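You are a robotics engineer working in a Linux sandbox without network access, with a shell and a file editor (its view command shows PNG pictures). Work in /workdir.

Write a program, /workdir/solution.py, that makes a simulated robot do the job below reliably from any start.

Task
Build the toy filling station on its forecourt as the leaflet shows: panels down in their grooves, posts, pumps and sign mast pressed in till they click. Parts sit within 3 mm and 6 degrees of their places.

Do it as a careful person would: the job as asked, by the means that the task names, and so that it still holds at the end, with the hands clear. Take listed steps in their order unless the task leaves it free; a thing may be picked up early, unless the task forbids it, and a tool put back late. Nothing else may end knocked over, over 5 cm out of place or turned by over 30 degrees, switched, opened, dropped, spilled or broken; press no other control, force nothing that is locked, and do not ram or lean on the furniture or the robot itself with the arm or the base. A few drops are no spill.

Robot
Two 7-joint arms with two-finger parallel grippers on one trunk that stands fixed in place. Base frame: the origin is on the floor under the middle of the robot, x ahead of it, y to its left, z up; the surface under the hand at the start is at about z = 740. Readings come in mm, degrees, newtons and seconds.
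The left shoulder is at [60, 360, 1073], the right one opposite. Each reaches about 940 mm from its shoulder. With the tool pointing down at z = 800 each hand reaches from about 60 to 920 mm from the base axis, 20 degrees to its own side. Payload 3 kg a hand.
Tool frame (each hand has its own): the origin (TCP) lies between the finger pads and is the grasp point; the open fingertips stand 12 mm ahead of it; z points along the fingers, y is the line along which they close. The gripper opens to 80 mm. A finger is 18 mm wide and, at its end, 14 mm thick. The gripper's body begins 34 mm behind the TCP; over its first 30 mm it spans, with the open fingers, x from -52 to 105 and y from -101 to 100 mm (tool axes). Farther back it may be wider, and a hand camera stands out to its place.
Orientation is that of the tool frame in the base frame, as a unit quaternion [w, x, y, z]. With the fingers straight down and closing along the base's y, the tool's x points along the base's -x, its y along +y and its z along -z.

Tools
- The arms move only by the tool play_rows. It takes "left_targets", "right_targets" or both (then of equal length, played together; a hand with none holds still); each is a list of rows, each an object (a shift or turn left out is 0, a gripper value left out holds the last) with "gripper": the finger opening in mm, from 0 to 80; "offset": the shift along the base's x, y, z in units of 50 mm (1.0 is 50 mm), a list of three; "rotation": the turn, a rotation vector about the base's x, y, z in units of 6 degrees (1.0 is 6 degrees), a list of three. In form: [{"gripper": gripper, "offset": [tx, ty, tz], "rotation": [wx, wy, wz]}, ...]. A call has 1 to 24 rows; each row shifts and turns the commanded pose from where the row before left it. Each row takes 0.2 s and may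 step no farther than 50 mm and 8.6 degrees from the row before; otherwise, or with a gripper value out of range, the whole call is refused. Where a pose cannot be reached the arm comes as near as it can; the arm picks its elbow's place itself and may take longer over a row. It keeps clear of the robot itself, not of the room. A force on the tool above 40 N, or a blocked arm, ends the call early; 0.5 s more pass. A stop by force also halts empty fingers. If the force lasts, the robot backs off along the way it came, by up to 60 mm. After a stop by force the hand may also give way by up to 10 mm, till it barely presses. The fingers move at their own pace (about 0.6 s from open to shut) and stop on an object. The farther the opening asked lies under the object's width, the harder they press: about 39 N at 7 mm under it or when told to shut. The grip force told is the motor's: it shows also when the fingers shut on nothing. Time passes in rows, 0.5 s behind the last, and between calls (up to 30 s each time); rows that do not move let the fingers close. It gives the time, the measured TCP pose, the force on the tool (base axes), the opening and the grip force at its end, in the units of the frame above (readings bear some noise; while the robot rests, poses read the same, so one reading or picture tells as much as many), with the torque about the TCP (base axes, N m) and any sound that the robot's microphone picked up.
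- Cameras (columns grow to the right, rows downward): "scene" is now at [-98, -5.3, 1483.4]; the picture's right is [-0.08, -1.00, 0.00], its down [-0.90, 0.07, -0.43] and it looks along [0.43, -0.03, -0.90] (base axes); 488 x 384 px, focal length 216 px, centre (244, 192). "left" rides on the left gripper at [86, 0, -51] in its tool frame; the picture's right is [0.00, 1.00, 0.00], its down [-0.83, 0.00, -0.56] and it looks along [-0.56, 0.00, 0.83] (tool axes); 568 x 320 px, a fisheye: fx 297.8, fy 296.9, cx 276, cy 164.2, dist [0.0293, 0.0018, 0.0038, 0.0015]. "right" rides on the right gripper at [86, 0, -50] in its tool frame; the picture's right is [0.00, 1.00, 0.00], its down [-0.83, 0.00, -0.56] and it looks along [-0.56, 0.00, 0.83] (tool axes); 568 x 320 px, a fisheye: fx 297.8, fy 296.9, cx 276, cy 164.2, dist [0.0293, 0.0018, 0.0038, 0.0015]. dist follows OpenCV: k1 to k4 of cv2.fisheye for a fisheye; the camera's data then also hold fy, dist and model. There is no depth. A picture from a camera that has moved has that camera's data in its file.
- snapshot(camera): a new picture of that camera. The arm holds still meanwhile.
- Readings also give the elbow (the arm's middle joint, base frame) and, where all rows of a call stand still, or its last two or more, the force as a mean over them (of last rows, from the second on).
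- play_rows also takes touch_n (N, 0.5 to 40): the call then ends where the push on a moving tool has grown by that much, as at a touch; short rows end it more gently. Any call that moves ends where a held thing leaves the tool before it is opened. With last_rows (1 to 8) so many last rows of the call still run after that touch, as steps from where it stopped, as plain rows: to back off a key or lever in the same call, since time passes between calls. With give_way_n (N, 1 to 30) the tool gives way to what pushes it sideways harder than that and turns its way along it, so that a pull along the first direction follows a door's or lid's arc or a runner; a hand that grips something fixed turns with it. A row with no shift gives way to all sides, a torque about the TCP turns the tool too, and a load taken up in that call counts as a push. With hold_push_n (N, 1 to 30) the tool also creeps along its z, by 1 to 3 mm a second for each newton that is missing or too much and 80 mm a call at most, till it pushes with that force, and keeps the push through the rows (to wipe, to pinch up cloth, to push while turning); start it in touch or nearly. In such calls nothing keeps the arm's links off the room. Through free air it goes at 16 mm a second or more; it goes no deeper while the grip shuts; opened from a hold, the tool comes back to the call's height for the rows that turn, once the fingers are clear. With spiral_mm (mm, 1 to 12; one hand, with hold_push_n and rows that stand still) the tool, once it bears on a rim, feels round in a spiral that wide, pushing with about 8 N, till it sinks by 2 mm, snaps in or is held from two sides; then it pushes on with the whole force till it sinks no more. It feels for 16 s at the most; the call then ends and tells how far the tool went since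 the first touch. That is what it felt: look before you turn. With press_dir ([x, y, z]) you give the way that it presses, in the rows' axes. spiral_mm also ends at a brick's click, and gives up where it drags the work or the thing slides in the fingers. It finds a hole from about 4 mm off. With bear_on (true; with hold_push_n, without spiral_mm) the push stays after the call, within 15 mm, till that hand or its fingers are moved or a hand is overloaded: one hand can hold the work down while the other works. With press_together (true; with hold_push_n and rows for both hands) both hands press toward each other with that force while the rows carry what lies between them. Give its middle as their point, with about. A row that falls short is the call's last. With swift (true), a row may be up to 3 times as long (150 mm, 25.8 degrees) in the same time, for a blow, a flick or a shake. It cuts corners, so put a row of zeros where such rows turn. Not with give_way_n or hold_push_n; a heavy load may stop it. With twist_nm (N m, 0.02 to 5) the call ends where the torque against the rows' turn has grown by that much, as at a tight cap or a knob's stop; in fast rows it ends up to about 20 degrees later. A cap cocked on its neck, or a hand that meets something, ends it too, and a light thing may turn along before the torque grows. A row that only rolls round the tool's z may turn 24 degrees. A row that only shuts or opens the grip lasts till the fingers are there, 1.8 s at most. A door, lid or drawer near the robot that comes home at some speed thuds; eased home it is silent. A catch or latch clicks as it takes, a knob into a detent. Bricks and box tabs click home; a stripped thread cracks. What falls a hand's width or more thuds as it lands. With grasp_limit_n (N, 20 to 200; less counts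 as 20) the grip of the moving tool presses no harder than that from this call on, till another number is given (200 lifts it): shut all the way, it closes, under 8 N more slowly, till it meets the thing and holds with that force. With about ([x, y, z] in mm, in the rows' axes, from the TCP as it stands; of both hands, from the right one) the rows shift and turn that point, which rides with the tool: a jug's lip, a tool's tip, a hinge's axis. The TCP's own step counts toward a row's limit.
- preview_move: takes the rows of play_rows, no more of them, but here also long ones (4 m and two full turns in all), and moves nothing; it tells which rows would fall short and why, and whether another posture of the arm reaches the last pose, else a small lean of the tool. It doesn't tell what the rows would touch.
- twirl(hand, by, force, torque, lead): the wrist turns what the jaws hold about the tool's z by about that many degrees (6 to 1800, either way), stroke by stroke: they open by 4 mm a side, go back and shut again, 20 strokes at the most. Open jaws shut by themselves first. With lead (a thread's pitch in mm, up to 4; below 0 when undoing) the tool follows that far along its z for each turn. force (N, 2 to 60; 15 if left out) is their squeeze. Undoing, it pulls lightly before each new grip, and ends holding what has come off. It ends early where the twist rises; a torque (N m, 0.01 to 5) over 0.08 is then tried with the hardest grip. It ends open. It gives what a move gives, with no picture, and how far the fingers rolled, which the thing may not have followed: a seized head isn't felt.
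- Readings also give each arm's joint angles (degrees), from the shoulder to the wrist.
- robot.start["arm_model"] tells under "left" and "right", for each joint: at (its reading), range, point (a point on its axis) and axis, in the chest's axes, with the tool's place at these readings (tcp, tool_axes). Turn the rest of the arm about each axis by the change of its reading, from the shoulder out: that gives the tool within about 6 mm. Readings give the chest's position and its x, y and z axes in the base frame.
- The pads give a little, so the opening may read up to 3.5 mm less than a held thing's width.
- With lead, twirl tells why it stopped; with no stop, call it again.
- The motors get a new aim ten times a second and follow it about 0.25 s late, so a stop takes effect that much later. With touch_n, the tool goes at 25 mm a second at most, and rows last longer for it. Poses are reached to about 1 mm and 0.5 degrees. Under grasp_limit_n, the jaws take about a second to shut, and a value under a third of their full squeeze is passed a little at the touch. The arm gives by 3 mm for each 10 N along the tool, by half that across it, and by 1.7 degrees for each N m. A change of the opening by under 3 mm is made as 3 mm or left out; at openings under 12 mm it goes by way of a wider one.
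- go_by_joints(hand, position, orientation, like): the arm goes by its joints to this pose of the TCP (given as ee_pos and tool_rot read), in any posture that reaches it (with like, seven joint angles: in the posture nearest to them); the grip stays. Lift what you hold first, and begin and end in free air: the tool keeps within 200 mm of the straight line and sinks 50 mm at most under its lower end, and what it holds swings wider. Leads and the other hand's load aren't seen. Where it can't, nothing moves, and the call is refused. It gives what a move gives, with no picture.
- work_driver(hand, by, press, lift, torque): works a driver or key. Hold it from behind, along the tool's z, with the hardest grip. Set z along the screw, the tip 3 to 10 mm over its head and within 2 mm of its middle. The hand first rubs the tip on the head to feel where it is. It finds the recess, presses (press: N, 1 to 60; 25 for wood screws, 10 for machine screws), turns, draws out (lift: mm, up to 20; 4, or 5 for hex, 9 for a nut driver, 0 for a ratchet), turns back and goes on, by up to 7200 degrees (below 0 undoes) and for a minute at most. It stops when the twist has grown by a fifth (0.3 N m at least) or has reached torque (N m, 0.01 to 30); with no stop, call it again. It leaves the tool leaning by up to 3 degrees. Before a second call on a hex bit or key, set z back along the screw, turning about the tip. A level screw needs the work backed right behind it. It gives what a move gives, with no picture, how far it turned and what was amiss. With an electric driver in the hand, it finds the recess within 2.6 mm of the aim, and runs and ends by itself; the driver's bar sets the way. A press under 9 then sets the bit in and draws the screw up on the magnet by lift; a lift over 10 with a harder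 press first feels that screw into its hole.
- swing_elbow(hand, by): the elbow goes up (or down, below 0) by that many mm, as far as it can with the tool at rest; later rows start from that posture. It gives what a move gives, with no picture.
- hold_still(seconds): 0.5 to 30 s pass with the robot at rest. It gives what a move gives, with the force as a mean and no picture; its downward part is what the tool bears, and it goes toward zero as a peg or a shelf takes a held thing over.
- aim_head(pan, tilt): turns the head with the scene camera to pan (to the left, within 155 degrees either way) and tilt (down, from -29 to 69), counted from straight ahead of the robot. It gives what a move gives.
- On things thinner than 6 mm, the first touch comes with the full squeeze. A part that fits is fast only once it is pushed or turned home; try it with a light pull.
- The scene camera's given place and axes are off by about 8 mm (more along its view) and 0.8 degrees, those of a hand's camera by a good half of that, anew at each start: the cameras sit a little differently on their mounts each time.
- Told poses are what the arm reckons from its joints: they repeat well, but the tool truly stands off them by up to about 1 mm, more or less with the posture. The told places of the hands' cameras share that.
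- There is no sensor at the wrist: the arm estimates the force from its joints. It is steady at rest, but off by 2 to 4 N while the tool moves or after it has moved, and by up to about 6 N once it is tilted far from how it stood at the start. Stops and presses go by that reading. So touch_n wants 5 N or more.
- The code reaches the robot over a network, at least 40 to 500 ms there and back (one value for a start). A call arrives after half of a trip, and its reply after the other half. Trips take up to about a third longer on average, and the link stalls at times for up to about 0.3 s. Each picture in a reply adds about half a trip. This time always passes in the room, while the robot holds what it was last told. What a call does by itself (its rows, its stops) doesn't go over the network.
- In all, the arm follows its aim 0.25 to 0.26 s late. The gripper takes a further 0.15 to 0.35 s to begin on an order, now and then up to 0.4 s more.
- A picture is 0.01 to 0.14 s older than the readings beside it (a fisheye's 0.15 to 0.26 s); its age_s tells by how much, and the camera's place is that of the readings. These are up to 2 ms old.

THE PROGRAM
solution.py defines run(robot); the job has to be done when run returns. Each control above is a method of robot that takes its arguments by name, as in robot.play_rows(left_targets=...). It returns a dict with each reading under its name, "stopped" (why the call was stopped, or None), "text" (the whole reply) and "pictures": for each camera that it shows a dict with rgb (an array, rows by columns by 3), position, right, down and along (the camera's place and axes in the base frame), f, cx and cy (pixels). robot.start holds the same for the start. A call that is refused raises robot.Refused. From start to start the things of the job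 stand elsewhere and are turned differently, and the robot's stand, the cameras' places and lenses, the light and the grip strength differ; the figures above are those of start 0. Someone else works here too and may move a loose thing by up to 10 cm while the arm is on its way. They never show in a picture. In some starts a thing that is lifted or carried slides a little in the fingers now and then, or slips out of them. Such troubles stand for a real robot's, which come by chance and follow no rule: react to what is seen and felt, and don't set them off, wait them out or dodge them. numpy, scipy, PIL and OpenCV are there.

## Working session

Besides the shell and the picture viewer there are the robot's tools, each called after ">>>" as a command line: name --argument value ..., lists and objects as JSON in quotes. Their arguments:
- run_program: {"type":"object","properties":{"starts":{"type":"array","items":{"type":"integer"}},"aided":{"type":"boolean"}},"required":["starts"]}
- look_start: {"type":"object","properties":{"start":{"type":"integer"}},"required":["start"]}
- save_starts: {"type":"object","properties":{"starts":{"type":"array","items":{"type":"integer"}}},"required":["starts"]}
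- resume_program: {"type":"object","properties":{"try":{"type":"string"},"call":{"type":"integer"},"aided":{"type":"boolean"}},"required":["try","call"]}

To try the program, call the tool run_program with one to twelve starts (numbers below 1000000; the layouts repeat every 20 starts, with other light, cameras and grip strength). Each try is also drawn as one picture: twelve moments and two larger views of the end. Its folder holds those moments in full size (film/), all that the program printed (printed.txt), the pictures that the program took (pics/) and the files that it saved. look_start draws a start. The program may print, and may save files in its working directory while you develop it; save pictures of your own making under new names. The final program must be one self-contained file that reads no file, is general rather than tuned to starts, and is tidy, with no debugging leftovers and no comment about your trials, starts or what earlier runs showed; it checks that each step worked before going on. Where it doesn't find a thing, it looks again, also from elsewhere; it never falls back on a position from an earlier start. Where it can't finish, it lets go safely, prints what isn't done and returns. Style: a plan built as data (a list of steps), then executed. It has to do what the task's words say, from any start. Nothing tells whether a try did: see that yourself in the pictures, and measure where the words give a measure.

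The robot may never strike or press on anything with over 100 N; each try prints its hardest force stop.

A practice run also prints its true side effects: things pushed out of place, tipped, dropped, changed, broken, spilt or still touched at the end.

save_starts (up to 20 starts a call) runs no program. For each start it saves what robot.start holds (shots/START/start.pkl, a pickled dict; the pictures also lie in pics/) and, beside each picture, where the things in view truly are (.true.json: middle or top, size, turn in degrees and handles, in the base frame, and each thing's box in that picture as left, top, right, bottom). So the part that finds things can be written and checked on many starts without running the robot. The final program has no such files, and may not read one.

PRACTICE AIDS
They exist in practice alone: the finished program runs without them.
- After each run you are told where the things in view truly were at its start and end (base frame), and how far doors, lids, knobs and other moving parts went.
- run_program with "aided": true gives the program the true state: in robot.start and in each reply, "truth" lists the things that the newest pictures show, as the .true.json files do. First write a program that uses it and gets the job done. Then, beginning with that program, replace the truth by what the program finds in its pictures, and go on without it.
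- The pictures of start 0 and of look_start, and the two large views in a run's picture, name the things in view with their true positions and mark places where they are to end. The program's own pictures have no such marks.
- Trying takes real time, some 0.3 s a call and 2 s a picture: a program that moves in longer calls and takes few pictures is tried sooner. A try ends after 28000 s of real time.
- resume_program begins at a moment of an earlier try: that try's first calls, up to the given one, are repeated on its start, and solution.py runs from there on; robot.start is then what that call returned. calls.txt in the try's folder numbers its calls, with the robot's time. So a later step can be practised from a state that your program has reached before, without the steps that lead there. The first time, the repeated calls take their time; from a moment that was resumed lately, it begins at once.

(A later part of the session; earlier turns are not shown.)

>>> run_program --starts '[406,301,219,205,200,361,317,312,211,314,319,321]' --aided true

```text
start 406: the program ran to its end; ended at 125 s after 73 calls; force stops 0; side effects: none; picture: runs/038_start406/film.png
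truly, at the start (base frame, mm): red door panel middle [500.0, 150.0, 782.0], turned -90.0 degrees; blue window panel middle [500.0, 250.0, 782.0], turned -90.0 degrees; yellow wall panel middle [585.0, 150.0, 782.0], turned -90.0 degrees; red shop roof middle [618.0, -455.0, 762.0], turned -116.0 degrees; black toy ramp middle [365.0, -79.0, 758.0], turned 97.0 degrees; grooved post middle [410.0, 125.0, 792.0], turned -90.0 degrees; grooved post middle [410.0, 180.0, 792.0], turned -90.0 degrees; grooved post middle [410.0, 235.0, 792.0], turned -90.0 degrees; grooved post middle [410.0, 290.0, 792.0], turned -90.0 degrees; red toy fuel pump middle [493.0, -367.0, 758.0], turned 127.0 degrees; green toy fuel pump middle [380.0, -204.0, 758.0], turned 77.0 degrees; yellow sign mast middle [327.0, -160.0, 757.0], turned -93.0 degrees; toy forecourt middle [505.0, -66.0, 755.0], turned -90.0 degrees; filling station leaflet middle [794.0, -70.0, 873.0], turned -89.0 degrees; filling station kit board middle [490.0, -80.0, 752.0], turned -90.0 degrees
truly, at the end (base frame, mm): red door panel middle [500.0, 150.0, 782.0], turned -90.0 degrees; blue window panel middle [500.0, 250.0, 782.0], turned -90.0 degrees; yellow wall panel middle [585.0, 150.0, 782.0], turned -90.0 degrees; red shop roof middle [618.0, -455.0, 762.0], turned -116.0 degrees; black toy ramp middle [365.0, -79.0, 758.0], turned 97.0 degrees; grooved post middle [410.0, 125.0, 792.0], turned -90.0 degrees; grooved post middle [410.0, 180.0, 792.0], turned -90.0 degrees; grooved post middle [410.0, 235.0, 792.0], turned -90.0 degrees; grooved post middle [410.0, 290.0, 792.0], turned -90.0 degrees; red toy fuel pump middle [493.0, -367.0, 758.0], turned 127.0 degrees; green toy fuel pump middle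 [380.0, -204.0, 758.0], turned 77.0 degrees; yellow sign mast middle [327.0, -160.0, 757.0], turned -93.0 degrees; toy forecourt middle [505.0, -66.0, 755.0], turned -90.0 degrees; filling station kit board middle [490.0, -80.0, 752.0], turned -90.0 degrees; filling station leaflet middle [794.0, -70.0, 873.0], turned -89.0 degrees; blue plug middle [537.0, 612.0, 746.0], turned -90.0 degrees
calls 73 cpu 14 wall 129

start 301: the program ran to its end; ended at 125 s after 73 calls; force stops 0; side effects: none; picture: runs/038_start301/film.png
truly, at the start (base frame, mm): red door panel middle [700.0, 250.0, 782.0], turned -90.0 degrees; blue window panel middle [700.0, 350.0, 782.0], turned -90.0 degrees; yellow wall panel middle [785.0, 250.0, 782.0], turned -90.0 degrees; red shop roof middle [591.0, -345.0, 762.0], turned 72.0 degrees; black toy ramp middle [704.0, -189.0, 758.0], turned -172.0 degrees; grooved post middle [610.0, 225.0, 792.0], turned -90.0 degrees; grooved post middle [610.0, 280.0, 792.0], turned -90.0 degrees; grooved post middle [610.0, 335.0, 792.0], turned -90.0 degrees; grooved post middle [610.0, 390.0, 792.0], turned -90.0 degrees; red toy fuel pump middle [665.0, -253.0, 758.0], turned -180.0 degrees; green toy fuel pump middle [784.0, -137.0, 758.0], turned -97.0 degrees; yellow sign mast middle [668.0, -110.0, 755.0], turned 91.0 degrees; toy forecourt middle [705.0, 34.0, 755.0], turned -90.0 degrees; filling station kit board middle [690.0, 20.0, 752.0], turned -90.0 degrees; filling station leaflet middle [999.0, 100.0, 873.0], turned -86.0 degrees
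truly, at the end (base frame, mm): red door panel middle [700.0, 250.0, 782.0], turned -90.0 degrees; blue window panel middle [700.0, 350.0, 782.0], turned -90.0 degrees; yellow wall panel middle [785.0, 250.0, 782.0], turned -90.0 degrees; red shop roof middle [591.0, -345.0, 762.0], turned 72.0 degrees; black toy ramp middle [704.0, -189.0, 758.0], turned -172.0 degrees; grooved post middle [610.0, 225.0, 792.0], turned -90.0 degrees; grooved post middle [610.0, 280.0, 792.0], turned -90.0 degrees; grooved post middle [610.0, 335.0, 792.0], turned -90.0 degrees; grooved post middle [610.0, 390.0, 792.0], turned -90.0 degrees; red toy fuel pump middle [665.0, -253.0, 758.0], turned -180.0 degrees; green toy fuel pump middle [784.0, -137.0, 758.0], turned -97.0 degrees; yellow sign mast middle [668.0, -110.0, 755.0], turned 91.0 degrees; toy forecourt middle [705.0, 34.0, 755.0], turned -90.0 degrees; filling station kit board middle [690.0, 20.0, 752.0], turned -90.0 degrees; filling station leaflet middle [999.0, 100.0, 873.0], turned -86.0 degrees
calls 73 cpu 13 wall 123

start 219: the program ran to its end; ended at 118 s after 73 calls; force stops 0; side effects: none; picture: runs/038_start219/film.png
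truly, at the start (base frame, mm): red door panel middle [550.0, 250.0, 782.0], turned -90.0 degrees; blue window panel middle [550.0, 350.0, 782.0], turned -90.0 degrees; yellow wall panel middle [635.0, 250.0, 782.0], turned -90.0 degrees; red shop roof middle [550.0, -387.0, 762.0], turned -148.0 degrees; black toy ramp middle [380.0, -102.0, 758.0], turned -27.0 degrees; grooved post middle [460.0, 225.0, 792.0], turned -90.0 degrees; grooved post middle [460.0, 280.0, 792.0], turned -90.0 degrees; grooved post middle [460.0, 335.0, 792.0], turned -90.0 degrees; grooved post middle [460.0, 390.0, 792.0], turned -90.0 degrees; red toy fuel pump middle [420.0, -187.0, 758.0], turned 133.0 degrees; green toy fuel pump middle [508.0, -117.0, 758.0], turned -80.0 degrees; yellow sign mast middle [374.0, -269.0, 755.0], turned 136.0 degrees; toy forecourt middle [555.0, 34.0, 755.0], turned -90.0 degrees; filling station kit board middle [540.0, 20.0, 752.0], turned -90.0 degrees; filling station leaflet middle [833.0, -28.0, 873.0], turned -92.0 degrees
truly, at the end (base frame, mm): red door panel middle [550.0, 250.0, 782.0], turned -90.0 degrees; blue window panel middle [550.0, 350.0, 782.0], turned -90.0 degrees; yellow wall panel middle [635.0, 250.0, 782.0], turned -90.0 degrees; red shop roof middle [550.0, -387.0, 762.0], turned -148.0 degrees; black toy ramp middle [380.0, -102.0, 758.0], turned -27.0 degrees; grooved post middle [460.0, 225.0, 792.0], turned -90.0 degrees; grooved post middle [460.0, 280.0, 792.0], turned -90.0 degrees; grooved post middle [460.0, 335.0, 792.0], turned -90.0 degrees; grooved post middle [460.0, 390.0, 792.0], turned -90.0 degrees; red toy fuel pump middle [420.0, -187.0, 758.0], turned 133.0 degrees; green toy fuel pump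 middle [508.0, -117.0, 758.0], turned -80.0 degrees; yellow sign mast middle [374.0, -269.0, 755.0], turned 136.0 degrees; toy forecourt middle [555.0, 34.0, 755.0], turned -90.0 degrees; filling station kit board middle [540.0, 20.0, 752.0], turned -90.0 degrees; filling station leaflet middle [833.0, -28.0, 873.0], turned -92.0 degrees; blue lead middle [470.0, 735.0, 742.0]
calls 73 cpu 14 wall 131

start 205: the program ran to its end; ended at 124 s after 73 calls; force stops 0; side effects: none; picture: runs/038_start205/film.png
truly, at the start (base frame, mm): red door panel middle [500.0, 250.0, 782.0], turned -90.0 degrees; blue window panel middle [500.0, 350.0, 782.0], turned -90.0 degrees; yellow wall panel middle [585.0, 250.0, 782.0], turned -90.0 degrees; red shop roof middle [638.0, -340.0, 762.0], turned -68.0 degrees; black toy ramp middle [512.0, -269.0, 758.0], turned 174.0 degrees; grooved post middle [410.0, 225.0, 792.0], turned -90.0 degrees; grooved post middle [410.0, 280.0, 792.0], turned -90.0 degrees; grooved post middle [410.0, 335.0, 792.0], turned -90.0 degrees; grooved post middle [410.0, 390.0, 792.0], turned -90.0 degrees; red toy fuel pump middle [330.0, 55.0, 758.0], turned -39.0 degrees; green toy fuel pump middle [550.0, -128.0, 758.0], turned 68.0 degrees; yellow sign mast middle [430.0, -282.0, 755.0], turned 167.0 degrees; toy forecourt middle [505.0, 34.0, 755.0], turned -90.0 degrees; filling station kit board middle [490.0, 20.0, 752.0], turned -90.0 degrees; filling station leaflet middle [827.0, 78.0, 873.0], turned -104.0 degrees
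truly, at the end (base frame, mm): red door panel middle [500.0, 250.0, 782.0], turned -90.0 degrees; blue window panel middle [500.0, 350.0, 782.0], turned -90.0 degrees; yellow wall panel middle [585.0, 250.0, 782.0], turned -90.0 degrees; red shop roof middle [638.0, -340.0, 762.0], turned -68.0 degrees; black toy ramp middle [512.0, -269.0, 758.0], turned 174.0 degrees; grooved post middle [410.0, 225.0, 792.0], turned -90.0 degrees; grooved post middle [410.0, 280.0, 792.0], turned -90.0 degrees; grooved post middle [410.0, 335.0, 792.0], turned -90.0 degrees; grooved post middle [410.0, 390.0, 792.0], turned -90.0 degrees; red toy fuel pump middle [330.0, 55.0, 758.0], turned -39.0 degrees; green toy fuel pump middle [550.0, -128.0, 758.0], turned 68.0 degrees; yellow sign mast middle [430.0, -282.0, 755.0], turned 167.0 degrees; toy forecourt middle [505.0, 34.0, 755.0], turned -90.0 degrees; filling station kit board middle [490.0, 20.0, 752.0], turned -90.0 degrees; filling station leaflet middle [827.0, 78.0, 873.0], turned -104.0 degrees; blue plug middle [537.0, 712.0, 746.0], turned -90.0 degrees
calls 73 cpu 13 wall 124

start 200: the program ran to its end; ended at 131 s after 71 calls; force stops 0; side effects: none; picture: runs/038_start200/film.png
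truly, at the start (base frame, mm): red door panel middle [450.0, 200.0, 782.0], turned -90.0 degrees; blue window panel middle [450.0, 300.0, 782.0], turned -90.0 degrees; yellow wall panel middle [535.0, 200.0, 782.0], turned -90.0 degrees; red shop roof middle [485.0, -409.0, 762.0], turned 171.0 degrees; black toy ramp middle [304.0, 8.0, 758.0], turned -175.0 degrees; grooved post middle [360.0, 175.0, 792.0], turned -90.0 degrees; grooved post middle [360.0, 230.0, 792.0], turned -90.0 degrees; grooved post middle [360.0, 285.0, 792.0], turned -90.0 degrees; grooved post middle [360.0, 340.0, 792.0], turned -90.0 degrees; red toy fuel pump middle [533.0, -190.0, 762.0], turned -87.0 degrees; green toy fuel pump middle [333.0, -182.0, 758.0], turned 80.0 degrees; yellow sign mast middle [489.0, -195.0, 755.0], turned -158.0 degrees; filling station leaflet middle [757.0, -16.0, 873.0], turned -98.0 degrees; toy forecourt middle [455.0, -16.0, 755.0], turned -90.0 degrees; filling station kit board middle [440.0, -30.0, 752.0], turned -90.0 degrees; red t-shirt middle [733.0, 452.0, 772.0], its own corners (two of the hem, then the upper outer ends) [[654.0, 447.0, 741.0], [726.0, 456.0, 741.0], [782.0, 353.0, 741.0], [678.0, 528.0, 741.0]], the middle of its top edge [816.0, 430.0, 745.0], 20% lying open
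truly, at the end (base frame, mm): red door panel middle [450.0, 200.0, 782.0], turned -90.0 degrees; blue window panel middle [450.0, 300.0, 782.0], turned -90.0 degrees; yellow wall panel middle [535.0, 200.0, 782.0], turned -90.0 degrees; red shop roof middle [485.0, -409.0, 762.0], turned 171.0 degrees; black toy ramp middle [304.0, 8.0, 758.0], turned -175.0 degrees; grooved post middle [360.0, 175.0, 792.0], turned -90.0 degrees; grooved post middle [360.0, 230.0, 792.0], turned -90.0 degrees; grooved post middle [360.0, 285.0, 792.0], turned -90.0 degrees; grooved post middle [360.0, 340.0, 792.0], turned -90.0 degrees; red toy fuel pump middle [533.0, -190.0, 762.0], turned -87.0 degrees; green toy fuel pump middle [333.0, -182.0, 758.0], turned 80.0 degrees; yellow sign mast middle [489.0, -195.0, 755.0], turned -158.0 degrees; toy forecourt middle [455.0, -16.0, 755.0], turned -90.0 degrees; filling station kit board middle [440.0, -30.0, 752.0], turned -90.0 degrees; filling station leaflet middle [757.0, -16.0, 873.0], turned -98.0 degrees; blue plug middle [487.0, 662.0, 746.0], turned -90.0 degrees
calls 71 cpu 12 wall 125

start 361: the program ran to its end; ended at 122 s after 73 calls; force stops 0; side effects: none; picture: runs/038_start361/film.png
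truly, at the start (base frame, mm): red door panel middle [700.0, 250.0, 782.0], turned -90.0 degrees; blue window panel middle [700.0, 350.0, 782.0], turned -90.0 degrees; yellow wall panel middle [785.0, 250.0, 782.0], turned -90.0 degrees; red shop roof middle [591.0, -345.0, 762.0], turned 72.0 degrees; black toy ramp middle [704.0, -189.0, 758.0], turned -172.0 degrees; grooved post middle [610.0, 225.0, 792.0], turned -90.0 degrees; grooved post middle [610.0, 280.0, 792.0], turned -90.0 degrees; grooved post middle [610.0, 335.0, 792.0], turned -90.0 degrees; grooved post middle [610.0, 390.0, 792.0], turned -90.0 degrees; red toy fuel pump middle [665.0, -253.0, 758.0], turned -180.0 degrees; green toy fuel pump middle [785.0, -136.0, 758.0], turned -97.0 degrees; yellow sign mast middle [668.0, -109.0, 755.0], turned 91.0 degrees; blue lead middle [620.0, 735.0, 742.0]; blue plug middle [737.0, 712.0, 746.0], turned -90.0 degrees; blue plug middle [737.0, 758.0, 746.0], turned -90.0 degrees; filling station kit board middle [690.0, 20.0, 752.0], turned -90.0 degrees
truly, at the end (base frame, mm): red door panel middle [700.0, 250.0, 782.0], turned -90.0 degrees; blue window panel middle [700.0, 350.0, 782.0], turned -90.0 degrees; yellow wall panel middle [785.0, 250.0, 782.0], turned -90.0 degrees; red shop roof middle [591.0, -345.0, 762.0], turned 72.0 degrees; black toy ramp middle [704.0, -189.0, 758.0], turned -172.0 degrees; grooved post middle [610.0, 225.0, 792.0], turned -90.0 degrees; grooved post middle [610.0, 280.0, 792.0], turned -90.0 degrees; grooved post middle [610.0, 335.0, 792.0], turned -90.0 degrees; grooved post middle [610.0, 390.0, 792.0], turned -90.0 degrees; red toy fuel pump middle [665.0, -253.0, 758.0], turned -180.0 degrees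; green toy fuel pump middle [785.0, -136.0, 758.0], turned -97.0 degrees; yellow sign mast middle [668.0, -109.0, 755.0], turned 91.0 degrees; toy forecourt middle [705.0, 34.0, 755.0], turned -90.0 degrees; filling station kit board middle [690.0, 20.0, 752.0], turned -90.0 degrees; filling station leaflet middle [999.0, 100.0, 873.0], turned -86.0 degrees
calls 73 cpu 12 wall 126

start 317: the program ran to its end; ended at 119 s after 73 calls; force stops 0; side effects: none; picture: runs/038_start317/film.png
truly, at the start (base frame, mm): red door panel middle [450.0, 300.0, 782.0], turned -90.0 degrees; blue window panel middle [450.0, 400.0, 782.0], turned -90.0 degrees; yellow wall panel middle [535.0, 300.0, 782.0], turned -90.0 degrees; red shop roof middle [468.0, -299.0, 762.0], turned 99.0 degrees; black toy ramp middle [278.0, 94.0, 758.0], turned -26.0 degrees; grooved post middle [360.0, 275.0, 792.0], turned -90.0 degrees; grooved post middle [360.0, 330.0, 792.0], turned -90.0 degrees; grooved post middle [360.0, 385.0, 792.0], turned -90.0 degrees; grooved post middle [360.0, 440.0, 792.0], turned -90.0 degrees; red toy fuel pump middle [292.0, 0.0, 758.0], turned 119.0 degrees; green toy fuel pump middle [537.0, -111.0, 758.0], turned 143.0 degrees; yellow sign mast middle [475.0, -59.0, 755.0], turned 71.0 degrees; toy forecourt middle [455.0, 84.0, 755.0], turned -90.0 degrees; filling station kit board middle [440.0, 70.0, 752.0], turned -90.0 degrees; filling station leaflet middle [765.0, 112.0, 873.0], turned -100.0 degrees
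truly, at the end (base frame, mm): red door panel middle [450.0, 300.0, 782.0], turned -90.0 degrees; blue window panel middle [450.0, 400.0, 782.0], turned -90.0 degrees; yellow wall panel middle [535.0, 300.0, 782.0], turned -90.0 degrees; red shop roof middle [468.0, -299.0, 762.0], turned 99.0 degrees; black toy ramp middle [278.0, 94.0, 758.0], turned -26.0 degrees; grooved post middle [360.0, 275.0, 792.0], turned -90.0 degrees; grooved post middle [360.0, 330.0, 792.0], turned -90.0 degrees; grooved post middle [360.0, 385.0, 792.0], turned -90.0 degrees; grooved post middle [360.0, 440.0, 792.0], turned -90.0 degrees; red toy fuel pump middle [292.0, 0.0, 758.0], turned 119.0 degrees; green toy fuel pump middle [537.0, -111.0, 758.0], turned 143.0 degrees; yellow sign mast middle [475.0, -59.0, 755.0], turned 71.0 degrees; toy forecourt middle [455.0, 84.0, 755.0], turned -90.0 degrees; filling station kit board middle [440.0, 70.0, 752.0], turned -90.0 degrees; filling station leaflet middle [765.0, 112.0, 873.0], turned -100.0 degrees; blue plug middle [487.0, 762.0, 746.0], turned -90.0 degrees
calls 73 cpu 12 wall 123

start 312: the program ran to its end; ended at 121 s after 73 calls; force stops 0; side effects: none; picture: runs/038_start312/film.png
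truly, at the start (base frame, mm): red door panel middle [600.0, 250.0, 782.0], turned -90.0 degrees; blue window panel middle [600.0, 350.0, 782.0], turned -90.0 degrees; yellow wall panel middle [685.0, 250.0, 782.0], turned -90.0 degrees; red shop roof middle [585.0, -355.0, 762.0], turned 91.0 degrees; black toy ramp middle [438.0, 0.0, 758.0], turned -120.0 degrees; grooved post middle [510.0, 225.0, 792.0], turned -90.0 degrees; grooved post middle [510.0, 280.0, 792.0], turned -90.0 degrees; grooved post middle [510.0, 335.0, 792.0], turned -90.0 degrees; grooved post middle [510.0, 390.0, 792.0], turned -90.0 degrees; red toy fuel pump middle [458.0, -192.0, 758.0], turned -34.0 degrees; green toy fuel pump middle [436.0, -130.0, 758.0], turned 110.0 degrees; yellow sign mast middle [517.0, -175.0, 755.0], turned 66.0 degrees; toy forecourt middle [605.0, 34.0, 755.0], turned -90.0 degrees; filling station kit board middle [590.0, 20.0, 752.0], turned -90.0 degrees
truly, at the end (base frame, mm): red door panel middle [600.0, 250.0, 782.0], turned -90.0 degrees; blue window panel middle [600.0, 350.0, 782.0], turned -90.0 degrees; yellow wall panel middle [685.0, 250.0, 782.0], turned -90.0 degrees; red shop roof middle [585.0, -355.0, 762.0], turned 91.0 degrees; black toy ramp middle [438.0, 0.0, 758.0], turned -120.0 degrees; grooved post middle [510.0, 225.0, 792.0], turned -90.0 degrees; grooved post middle [510.0, 280.0, 792.0], turned -90.0 degrees; grooved post middle [510.0, 335.0, 792.0], turned -90.0 degrees; grooved post middle [510.0, 390.0, 792.0], turned -90.0 degrees; red toy fuel pump middle [458.0, -192.0, 758.0], turned -34.0 degrees; green toy fuel pump middle [436.0, -130.0, 758.0], turned 110.0 degrees; yellow sign mast middle [517.0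, -175.0, 755.0], turned 66.0 degrees; toy forecourt middle [605.0, 34.0, 755.0], turned -90.0 degrees; filling station kit board middle [590.0, 20.0, 752.0], turned -90.0 degrees; filling station leaflet middle [927.0, 67.0, 873.0], turned -79.0 degrees; blue lead middle [520.0, 735.0, 742.0]
calls 73 cpu 14 wall 131

start 211: the program ran to its end; ended at 125 s after 71 calls; force stops 0; side effects: none; picture: runs/038_start211/film.png
truly, at the start (base frame, mm): red door panel middle [600.0, 200.0, 782.0], turned -90.0 degrees; blue window panel middle [600.0, 300.0, 782.0], turned -90.0 degrees; yellow wall panel middle [685.0, 200.0, 782.0], turned -90.0 degrees; red shop roof middle [552.0, -452.0, 762.0], turned -171.0 degrees; black toy ramp middle [632.0, -249.0, 758.0], turned 131.0 degrees; grooved post middle [510.0, 175.0, 792.0], turned -90.0 degrees; grooved post middle [510.0, 230.0, 792.0], turned -90.0 degrees; grooved post middle [510.0, 285.0, 792.0], turned -90.0 degrees; grooved post middle [510.0, 340.0, 792.0], turned -90.0 degrees; red toy fuel pump middle [437.0, -313.0, 758.0], turned 122.0 degrees; green toy fuel pump middle [452.0, -77.0, 758.0], turned 103.0 degrees; yellow sign mast middle [527.0, -275.0, 755.0], turned 130.0 degrees; toy forecourt middle [605.0, -16.0, 755.0], turned -90.0 degrees; filling station kit board middle [590.0, -30.0, 752.0], turned -90.0 degrees; filling station leaflet middle [923.0, 36.0, 873.0], turned -90.0 degrees
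truly, at the end (base frame, mm): red door panel middle [600.0, 200.0, 782.0], turned -90.0 degrees; blue window panel middle [600.0, 300.0, 782.0], turned -90.0 degrees; yellow wall panel middle [685.0, 200.0, 782.0], turned -90.0 degrees; red shop roof middle [552.0, -452.0, 762.0], turned -171.0 degrees; black toy ramp middle [632.0, -249.0, 758.0], turned 131.0 degrees; grooved post middle [510.0, 175.0, 792.0], turned -90.0 degrees; grooved post middle [510.0, 230.0, 792.0], turned -90.0 degrees; grooved post middle [510.0, 285.0, 792.0], turned -90.0 degrees; grooved post middle [510.0, 340.0, 792.0], turned -90.0 degrees; red toy fuel pump middle [437.0, -313.0, 758.0], turned 122.0 degrees; green toy fuel pump middle [452.0, -77.0, 758.0], turned 103.0 degrees; yellow sign mast middle [527.0, -275.0, 755.0], turned 130.0 degrees; toy forecourt middle [605.0, -16.0, 755.0], turned -90.0 degrees; filling station kit board middle [590.0, -30.0, 752.0], turned -90.0 degrees; filling station leaflet middle [923.0, 36.0, 873.0], turned -90.0 degrees; blue lead middle [521.0, 685.0, 742.0]
calls 71 cpu 13 wall 133

start 314: the program ran to its end; ended at 136 s after 73 calls; force stops 0; side effects: none; picture: runs/038_start314/film.png
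truly, at the start (base frame, mm): red door panel middle [550.0, 250.0, 782.0], turned -90.0 degrees; blue window panel middle [550.0, 350.0, 782.0], turned -90.0 degrees; yellow wall panel middle [635.0, 250.0, 782.0], turned -90.0 degrees; red shop roof middle [658.0, -372.0, 762.0], turned 125.0 degrees; black toy ramp middle [663.0, -155.0, 758.0], turned -7.0 degrees; grooved post middle [460.0, 225.0, 792.0], turned -90.0 degrees; grooved post middle [460.0, 280.0, 792.0], turned -90.0 degrees; grooved post middle [460.0, 335.0, 792.0], turned -90.0 degrees; grooved post middle [460.0, 390.0, 792.0], turned -90.0 degrees; red toy fuel pump middle [399.0, -106.0, 758.0], turned 100.0 degrees; green toy fuel pump middle [492.0, -164.0, 758.0], turned -151.0 degrees; yellow sign mast middle [575.0, -149.0, 755.0], turned -151.0 degrees; toy forecourt middle [555.0, 34.0, 755.0], turned -90.0 degrees; filling station kit board middle [540.0, 20.0, 752.0], turned -90.0 degrees; red t-shirt middle [833.0, 501.0, 772.0], its own corners (two of the hem, then the upper outer ends) [[754.0, 496.0, 741.0], [826.0, 506.0, 741.0], [882.0, 403.0, 741.0], [778.0, 578.0, 741.0]], the middle of its top edge [916.0, 479.0, 745.0], 20% lying open; filling station leaflet middle [858.0, 53.0, 873.0], turned -98.0 degrees
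truly, at the end (base frame, mm): red door panel middle [550.0, 250.0, 782.0], turned -90.0 degrees; blue window panel middle [550.0, 350.0, 782.0], turned -90.0 degrees; yellow wall panel middle [635.0, 250.0, 782.0], turned -90.0 degrees; red shop roof middle [658.0, -372.0, 762.0], turned 125.0 degrees; black toy ramp middle [663.0, -155.0, 758.0], turned -7.0 degrees; grooved post middle [460.0, 225.0, 792.0], turned -90.0 degrees; grooved post middle [460.0, 280.0, 792.0], turned -90.0 degrees; grooved post middle [460.0, 335.0, 792.0], turned -90.0 degrees; grooved post middle [460.0, 390.0, 792.0], turned -90.0 degrees; red toy fuel pump middle [399.0, -106.0, 758.0], turned 100.0 degrees; green toy fuel pump middle [492.0, -164.0, 758.0], turned -151.0 degrees; yellow sign mast middle [575.0, -149.0, 755.0], turned -151.0 degrees; toy forecourt middle [555.0, 34.0, 755.0], turned -90.0 degrees; filling station kit board middle [540.0, 20.0, 752.0], turned -90.0 degrees; filling station leaflet middle [858.0, 53.0, 873.0], turned -98.0 degrees; blue lead middle [471.0, 735.0, 742.0]
calls 73 cpu 14 wall 141

start 319: the program ran to its end; ended at 121 s after 73 calls; force stops 0; side effects: none; picture: runs/038_start319/film.png
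truly, at the start (base frame, mm): red door panel middle [550.0, 250.0, 782.0], turned -90.0 degrees; blue window panel middle [550.0, 350.0, 782.0], turned -90.0 degrees; yellow wall panel middle [635.0, 250.0, 782.0], turned -90.0 degrees; red shop roof middle [550.0, -387.0, 762.0], turned -148.0 degrees; black toy ramp middle [380.0, -102.0, 758.0], turned -27.0 degrees; grooved post middle [460.0, 225.0, 792.0], turned -90.0 degrees; grooved post middle [460.0, 280.0, 792.0], turned -90.0 degrees; grooved post middle [460.0, 335.0, 792.0], turned -90.0 degrees; grooved post middle [460.0, 390.0, 792.0], turned -90.0 degrees; red toy fuel pump middle [420.0, -187.0, 758.0], turned 133.0 degrees; green toy fuel pump middle [508.0, -117.0, 758.0], turned -80.0 degrees; yellow sign mast middle [374.0, -269.0, 755.0], turned 136.0 degrees; filling station leaflet middle [833.0, -28.0, 873.0], turned -92.0 degrees; red t-shirt middle [833.0, 502.0, 772.0], its own corners (two of the hem, then the upper outer ends) [[754.0, 497.0, 741.0], [826.0, 506.0, 741.0], [882.0, 403.0, 741.0], [778.0, 578.0, 741.0]], the middle of its top edge [916.0, 480.0, 745.0], 20% lying open; toy forecourt middle [555.0, 34.0, 755.0], turned -90.0 degrees; filling station kit board middle [540.0, 20.0, 752.0], turned -90.0 degrees
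truly, at the end (base frame, mm): red door panel middle [550.0, 250.0, 782.0], turned -90.0 degrees; blue window panel middle [550.0, 350.0, 782.0], turned -90.0 degrees; yellow wall panel middle [635.0, 250.0, 782.0], turned -90.0 degrees; red shop roof middle [550.0, -387.0, 762.0], turned -148.0 degrees; black toy ramp middle [380.0, -102.0, 758.0], turned -27.0 degrees; grooved post middle [460.0, 225.0, 792.0], turned -90.0 degrees; grooved post middle [460.0, 280.0, 792.0], turned -90.0 degrees; grooved post middle [460.0, 335.0, 792.0], turned -90.0 degrees; grooved post middle [460.0, 390.0, 792.0], turned -90.0 degrees; red toy fuel pump middle [420.0, -187.0, 758.0], turned 133.0 degrees; green toy fuel pump middle [508.0, -117.0, 758.0], turned -80.0 degrees; yellow sign mast middle [374.0, -269.0, 755.0], turned 136.0 degrees; toy forecourt middle [555.0, 34.0, 755.0], turned -90.0 degrees; filling station kit board middle [540.0, 20.0, 752.0], turned -90.0 degrees; filling station leaflet middle [833.0, -28.0, 873.0], turned -92.0 degrees; blue lead middle [470.0, 735.0, 742.0]
calls 73 cpu 14 wall 130

start 321: the program ran to its end; ended at 120 s after 73 calls; force stops 0; side effects: none; picture: runs/038_start321/film.png
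truly, at the start (base frame, mm): red door panel middle [700.0, 250.0, 782.0], turned -90.0 degrees; blue window panel middle [700.0, 350.0, 782.0], turned -90.0 degrees; yellow wall panel middle [785.0, 250.0, 782.0], turned -90.0 degrees; red shop roof middle [591.0, -345.0, 762.0], turned 72.0 degrees; black toy ramp middle [704.0, -189.0, 758.0], turned -172.0 degrees; grooved post middle [610.0, 225.0, 792.0], turned -90.0 degrees; grooved post middle [610.0, 280.0, 792.0], turned -90.0 degrees; grooved post middle [610.0, 335.0, 792.0], turned -90.0 degrees; grooved post middle [610.0, 390.0, 792.0], turned -90.0 degrees; red toy fuel pump middle [665.0, -253.0, 758.0], turned -180.0 degrees; green toy fuel pump middle [785.0, -136.0, 758.0], turned -97.0 degrees; yellow sign mast middle [668.0, -109.0, 755.0], turned 91.0 degrees; toy forecourt middle [705.0, 34.0, 755.0], turned -90.0 degrees; filling station kit board middle [690.0, 20.0, 752.0], turned -90.0 degrees
truly, at the end (base frame, mm): red door panel middle [700.0, 250.0, 782.0], turned -90.0 degrees; blue window panel middle [700.0, 350.0, 782.0], turned -90.0 degrees; yellow wall panel middle [785.0, 250.0, 782.0], turned -90.0 degrees; red shop roof middle [591.0, -345.0, 762.0], turned 72.0 degrees; black toy ramp middle [704.0, -189.0, 758.0], turned -172.0 degrees; grooved post middle [610.0, 225.0, 792.0], turned -90.0 degrees; grooved post middle [610.0, 280.0, 792.0], turned -90.0 degrees; grooved post middle [610.0, 335.0, 792.0], turned -90.0 degrees; grooved post middle [610.0, 390.0, 792.0], turned -90.0 degrees; red toy fuel pump middle [665.0, -253.0, 758.0], turned -180.0 degrees; green toy fuel pump middle [785.0, -136.0, 758.0], turned -97.0 degrees; yellow sign mast middle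 [668.0, -109.0, 755.0], turned 91.0 degrees; toy forecourt middle [705.0, 34.0, 755.0], turned -90.0 degrees; filling station kit board middle [690.0, 20.0, 752.0], turned -90.0 degrees; filling station leaflet middle [999.0, 100.0, 873.0], turned -86.0 degrees
calls 73 cpu 13 wall 121
```

```bash
cd /workdir && cp final_036.py solution.py && md5sum solution.py && cat src/*.py | md5sum && wc -l src/*.py && ls dev && ls | head -80
```

```text
e1a67e59a2f5eb2e3a71462ab2e4d9f1  solution.py
e1a67e59a2f5eb2e3a71462ab2e4d9f1  -
   73 src/a_geom.py
  223 src/b_shapes.py
  250 src/c_fit.py
  120 src/d_find.py
  120 src/e_parts.py
  242 src/f_arm.py
  288 src/g_site.py
  242 src/h_route.py
  236 src/i_job.py
 1794 total
base0.py
brief.py
build.sh
calls.py
cam0.py
drop.py
drops.sh
events.py
hook.py
judge.py
leaf.py
lib.py
mont.py
pics.py
re406.py
replay.py
resume.py
show.sh
t_301.py
t_flip.py
t_flip2.py
t_flip3.py
t_held.py
t_held2.py
t_insp2.py
t_land.py
t_land2.py
t_land3.py
t_panel.py
t_plan.py
t_survey.py
trace1.py
x1.py
x2.py
dev
final_025.py
final_036.py
lay.py
pics
runs
shots
solution.py
src
src_015
src_017
src_021
src_023
src_024
src_031
src_034
src_036
start0
```

```bash
cd /workdir && cat src/g_site.py
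```

```text
# ---------------------------------------------------------------- knowing where things are

class Site:
    """The kit on the table as far as it is known, and the means to learn more."""

    SURE, LIKELY = 0.62, 0.45
    SEARCH = [(290, 40), (290, -120), (30, -140), (-250, -10), (0, 50), (470, -40), (-250, -170), (-440, -20),
              (260, 190), (-200, 190), (170, -260), (-60, -280), (450, -220), (450, 160)]

    def __init__(self, robot, parts):
        self.robot, self.parts = robot, parts
        self.readings = readings = dict(robot.start, clicks=0)
        self.left, self.right = self.arms = [Arm(name, robot, readings) for name in ("left", "right")]
        self.court, self.holders, self.ground, self.backdrop = (
            Body(shape(), None) for shape in (forecourt_shape, holders_shape, ground_shape, backdrop_shape))
        self.ceiling, self.midline = 870.0, 0.0
        self.sides, self.failed = itertools.cycle((-35, -85, 15)), []

    def other(self, arm):
        return self.right if arm is self.left else self.left

    def holder(self, part):
        return next((arm for arm in self.arms if arm.part is part), None)

    def resting(self, but=None):
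        """The parts that are known to lie or stand somewhere."""
        return [p for p in self.parts if p.pose is not None and p is not but and not self.holder(p)]

    def things(self, but=None):
        return [self.court, self.holders, *self.resting(but)]

    def park(self, arm):
        parked = shift(430, self.midline + 400 * arm.side, self.ceiling + 160) @ DOWN
        if not arm.is_at(parked, 10.0, 5.0):
            arm.travel(parked, self.ceiling)

    def go(self, arm, target, opening=None):
        """Sends one arm to a pose, with the other out of its way."""
        self.park(self.other(arm))
        arm.travel(target, self.ceiling, opening)

    def peer(self, arm, spot, distance, yaw=0.0, tilt=30.0):
        """Takes a picture of a spot, from as near to the wished side as the arm reaches."""
        wished, stands, costs = arm.facing(spot, distance, yaw, tilt) @ arm.camera, [], []
        for more_yaw, more_tilt in itertools.product(range(-60, 61, 20), range(-50, 41, 10)):
            stands.append(arm.raised(arm.facing(spot, distance, yaw + more_yaw, tilt + more_tilt), self.ceiling))
            aside = np.degrees(norm((stands[-1] @ arm.camera - wished)[:3, 2]))
            near = clearance(arm.bodies(stands[-1]), [self.backdrop], 10.0)
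            costs.append(aside / 25 + abs(more_yaw) / 80 + (10 - near) / 5)
        self.go(arm, stands[np.argmin(arm.chain.solve(stands)[1] + costs)], None if arm.part else 80)
        return arm.look()

    def find_forecourt(self):
        """Finds the forecourt with the head's camera, then with a hand's."""
        for arm in self.arms:
            self.park(arm)
        for pan, tilt in ((0, 55), (20, 45), (-20, 45)):
            self.robot.aim_head(pan=pan, tilt=tilt)
            alike, at = rough_forecourt(View(self.robot.snapshot(camera="scene")["pictures"]["scene"]), 755.0)
            if alike < 0.25:
                continue
            self.backdrop.pose = at
            view = self.peer(self.left, at[:3, 3], 300)
            starts = [shift(x, y, 7) @ at for x, y in itertools.product(range(-48, 49, 12), repeat=2)]
            if best_fit([view], self.court, starts, (10, 10, 10, 1, 1, 3), (9, 5, 3)) > 0.5:
                return view
        raise Trouble("the forecourt was not found")

    def calibrate(self, arm):
        """Learns how a hand's camera sits on its mount, from pictures of the forecourt."""
        views = []
        freedoms = [Freedom([self.court], (8, 8, 8, 0.3, 0.3, 2)), Freedom(views, (4, 4, 5, 0.6, 0.6, 0.6))]
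        for distance, yaw, tilt in ((240, 0, 30), (220, 0, -10), (220, 50, 5), (200, -20, 15), (220, -75, 15)):
            views.append(self.peer(arm, self.court.middle, distance, yaw * arm.side, tilt))
            (share, _), = fit(views, [self.court], freedoms, (12, 7, 4, 2), self.things(self.court))
            arm.mount = twist(freedoms[1].shift)
        if share < 0.5:
            raise Trouble(f"the {arm.name} camera's pictures do not match the forecourt")
        arm.forecourt = self.court.pose

    def survey(self):
        self.find_forecourt()
        for arm in self.arms:
            self.settle_board()
            self.calibrate(arm)
        self.settle_board()
        self.search(self.parts)

    def settle_board(self):
        """Puts the board, and the parts in its holders, where the forecourt shows it to be."""
        level = shift(*self.court.pose[:3, 3]) @ turn("z", heading(self.court.pose))
        self.holders.pose = self.ground.pose = self.backdrop.pose = level
        self.ceiling, self.midline = level[2, 3] + 115, level[1, 3]
        self.right.chain.elbow_room = (self.midline - ELBOW_ROOM, np.inf)
        self.left.chain.elbow_room = (-np.inf, np.inf)
        for part in self.parts:
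            if part.holder is not None:
                part.pose = level @ part.holder

    def refit_forecourt(self, arm, view):
        """Fits the forecourt, with what is built on it, to one picture."""
        built = [p for p in self.parts if p.placed]
        for body in (*built, self.court):
            body.pose = arm.forecourt @ inv(self.court.pose) @ body.pose
        freedom = Freedom([self.court, *built], (1.5, 1.5, 0.7, 0.15, 0.15, 0.5), self.court.pose)
        others = [b for b in self.things() if b not in freedom.things] + [a.part for a in self.arms if a.part]
        return fit([view], freedom.things, [freedom], (6, 3, 2), others)[0][0]

    def look_twice(self, arm):
        """Pictures from both hands, each fitted to the forecourt, in the working arm's reckoning."""
        watcher = self.other(arm)
        arm.play([{}])
        own, other = arm.look(), watcher.look()
        other.screens += arm.bodies(own.tool)[:2]
        self.refit_forecourt(watcher, other)
        seen = self.court.pose
        self.refit_forecourt(arm, own)
        other.pose = self.court.pose @ inv(seen) @ other.pose
        return [own, other]

    def which_way_up(self, part, views, share):
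        """Turns a fitted part's pose over if the views clearly show it that way up. Gives the agreement."""
        fitted = part.pose
        over = best_fit(views, part, [fitted @ part.flip], np.full(6, 2), (7, 4, 3, 2), self.things(part))
        if over > max(share + 0.1, 0.5):
            return over
        part.pose = fitted
        return share

    def refit_held(self, arm, views, loose=0.7):
        """Fits a held part, which can have slid only along the pads. Tells whether it lay as was thought."""
        part, others, tool = arm.part, self.things(), arm.tool
        thought = tool @ inv(arm.grip.pose)
        lengthwise = inv(arm.grip.pose)[:3, 2]
        turned = [(0, 0, angle) for angle in (-8, -4, 4, 8)]
        slid = [(*way * lengthwise[::2], angle) for way in (-21, -14, -7, 7, 14, 21) for angle in (-4, 0, 4)]
        skewed = itertools.product((-12, -6, 0, 6, 12), (-2, 6, 14, 22), (-24, -12, 0, 12, 24))
        share, best = -1.0, thought
        for slides, enough, sigma in (([(0, 0, 0)], 1.0, 2), (turned, 0.85, 2), (slid, 0.85, 2), (skewed, 0.55, 6)):
            starts = [tool @ shift(x, 0, z) @ turn("y", angle) @ inv(tool) @ thought for x, z, angle in slides]
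            starts = [at for at in starts if share < enough and arm.has_room(at)]
            if starts:
                freedom = (sigma, loose, sigma, 0.3, sigma, 0.3)
                found = best_fit(views, part, starts, freedom, (7, 4, 3, 2), others, tool)
                share, best = (found, part.pose) if found > share + 0.04 else (share, best)
        part.pose = best
        if self.which_way_up(part, views, share) < 0.35:
            part.pose = thought
            raise Trouble("it can't be made out in the fingers")
        arm.grip = Grip(inv(part.pose) @ tool, arm.grip.width)
        return part.is_near(part.pose, thought, 4, 4)

    def homes(self, part):
        """The poses at which a part can stand: in its place and in its holder."""
        return [self.court.pose @ at for at in (part.place, part.holder) if at is not None]

    def is_home(self, part):
        return any(part.is_near(part.pose, home, 12, 20) for home in self.homes(part))

    def refit_lying(self, part, views, starts):
        """Fits a part that lies or stands somewhere. Two views also show whether it is propped up."""
        others, tries = self.things(part), [(0.0, starts[0])]
        for part.pose in starts:
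            at_home = self.is_home(part)
            level, free = (4, 4, 0.5, 0.7, 0.7, 0.7 if at_home else 6), (4, 4, 4, 8, 8, 4)
            for sigma, doubt in ((level, 0.0), (free, 0.04))[:len(views)]:
                share = best_fit(views, part, [part.pose], sigma, (7, 4, 3, 2), others, shift(*part.middle))
                if at_home or abs(clearance([part], [*others, self.ground])) < 3.5:
                    tries.append((share - doubt, part.pose))
        share, part.pose = max(tries, key=lambda t: t[0])
        if share > 0 and not self.is_home(part):
            share = self.which_way_up(part, views, share)
        part.pose = shift(z=max(-clearance([part], [self.ground]), 0)) @ part.pose
        return share

    def note_place(self, part):
        """Counts a part as placed if it was seen to sit in its place."""
        place = self.court.pose @ part.place
        part.placed = part.is_near(part.pose, place, 3, 4)
        if part.placed:
            part.pose = place

    def check_seat(self, part, views):
        """Looks for a part in its place."""
        place = self.court.pose @ part.place
        share = best_fit(views, part, [place], (2, 2, 3, 2, 2, 2), (8, 5, 3, 2), self.things(part))
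        if self.which_way_up(part, views, share) > self.LIKELY:
            self.note_place(part)
        else:
            part.pose = place
            part.lose()

    def notice(self, view, placed=False):
        """Checks the parts that wait their turn, or else the placed ones, against a picture."""
        for part in self.resting():
            if part.placed == placed and view.shows(part, self.things(part)):
                before = part.pose
                share = self.refit_lying(part, [view], [before])
                if share < 0.65:
                    nearby = [shift(x, y) @ before for x, y in rectangle(0, 0, 5, 5)]
                    share = self.refit_lying(part, [view], [part.pose, *nearby])
                astray = placed and not part.is_near(part.pose, before, 4, 6)
                if share < 0.5 or placed:
                    part.pose = before
                if share < 0.35 or astray:
                    part.lose()

    def inspect(self, part, spot, radius, guess):
        """Looks round a spot from two sides, to learn where and how a part lies. Gives the agreement."""
        arm, place = self.arm_for(spot), self.court.pose @ part.place
        views = [self.peer(arm, spot, 190 + radius / 2, yaw * arm.side, tilt)
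                 for yaw, tilt in ((20, 30), (next(self.sides), 0))]
        finders = [Finder(view, part, self.resting(part), self.ground) for view in views]
        starts = [guess, *(at for at in self.homes(part) if norm((at[:3, 3] - spot)[:2]) < radius)]
        for attitudes in (part.rests, part.attitudes):
            found = []
            for one, two in (finders, finders[::-1]):
                seen = one.sightings([near for near in one.spots() if norm((near - spot)[:2]) < radius], attitudes)
                found += [two.confirm(*sighting, one.view.pose[:3, 3]) for sighting in likeliest(part, seen, 25)]
            share = self.refit_lying(part, views, [*starts, *(at for _, at in likeliest(part, found, 6))])
            starts = [part.pose]
            if share > self.SURE or part.last is None:
                break
        if share > self.LIKELY and part.is_near(part.pose, place, 10, 10):
            self.refit_forecourt(arm, views[0])
            self.note_place(part)
        return share

    def arm_for(self, spot):
        """The arm that looks at a spot: the one on its side, unless only the other is free."""
        side = (spot[1] - self.midline - 40) / 100
        return max(self.arms, key=lambda arm: arm.side * side - bool(arm.part))

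    def follow_up(self, part, guess, radius, doubts):
        """Inspects a guess at a part's pose, and tells whether that settled it. If not, it joins the doubts."""
        spot = np.r_[apply(guess, part.shape.middle)[:2], self.ground.pose[2, 3] + 10]
        if len(doubts) < 6 and all(norm(spot - earlier) > 30 or radius < wide for _, _, earlier, wide in doubts):
            with contextlib.suppress(Trouble):
                share = self.inspect(part, spot, radius, guess)
                if share > self.SURE or part.placed:
                    return True
                doubts.append((share, part.pose, spot, radius))
                if radius > 45 and share > 0.2:
                    return self.follow_up(part, part.pose, 45, doubts)
        part.pose = None
        return False

    def seek(self, part, view, doubts):
        """Looks for a part all over a picture, and more closely at what may be it."""
        finder = Finder(view, part, self.resting(part), self.ground)
        starts = likeliest(part, finder.sightings(finder.spots(), part.rests), 6)
        guesses = [(self.refit_lying(part, [view], [at]), part.pose) for _, at in starts]
        for share, part.pose in sorted(guesses, key=lambda guess: -guess[0])[:2]:
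            if share > self.SURE and part.last is None and view.shows(part, []):
                return
            if share > self.LIKELY and self.follow_up(part, part.pose, 45, doubts):
                return
        part.pose = None

    def search(self, wanted):
        """Looks over the table till the wanted parts are found, first where they were lost."""
        doubts = {part: [] for part in wanted if part.pose is None}
        spots = [apply(self.ground.pose, (x, y, -SLAB)) for x, y in self.SEARCH]
        for part in doubts:
            if part.last is not None and not self.follow_up(part, part.last, 130, doubts[part]):
                spots.sort(key=lambda spot: norm(spot - part.last[:3, 3]))
        for spot in spots:
            missing = [part for part in doubts if part.pose is None]
            with contextlib.suppress(Trouble):
                if missing:
                    view = self.peer(self.arm_for(spot), spot, 290)
                    self.notice(view)
                    for part in missing:
                        self.seek(part, view, doubts[part])
        for part in doubts:
            likely = [doubt for doubt in doubts[part] if doubt[0] > self.LIKELY]
            if part.pose is None and likely:
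                part.pose = max(likely, key=lambda doubt: doubt[0])[1]
            part.last = None

    def review(self):
        """Looks the finished station over from both sides."""
        for arm in self.arms:
            view = self.peer(arm, self.court.middle, 280, -25 * arm.side)
            self.refit_forecourt(arm, view)
            self.notice(view, placed=True)
```

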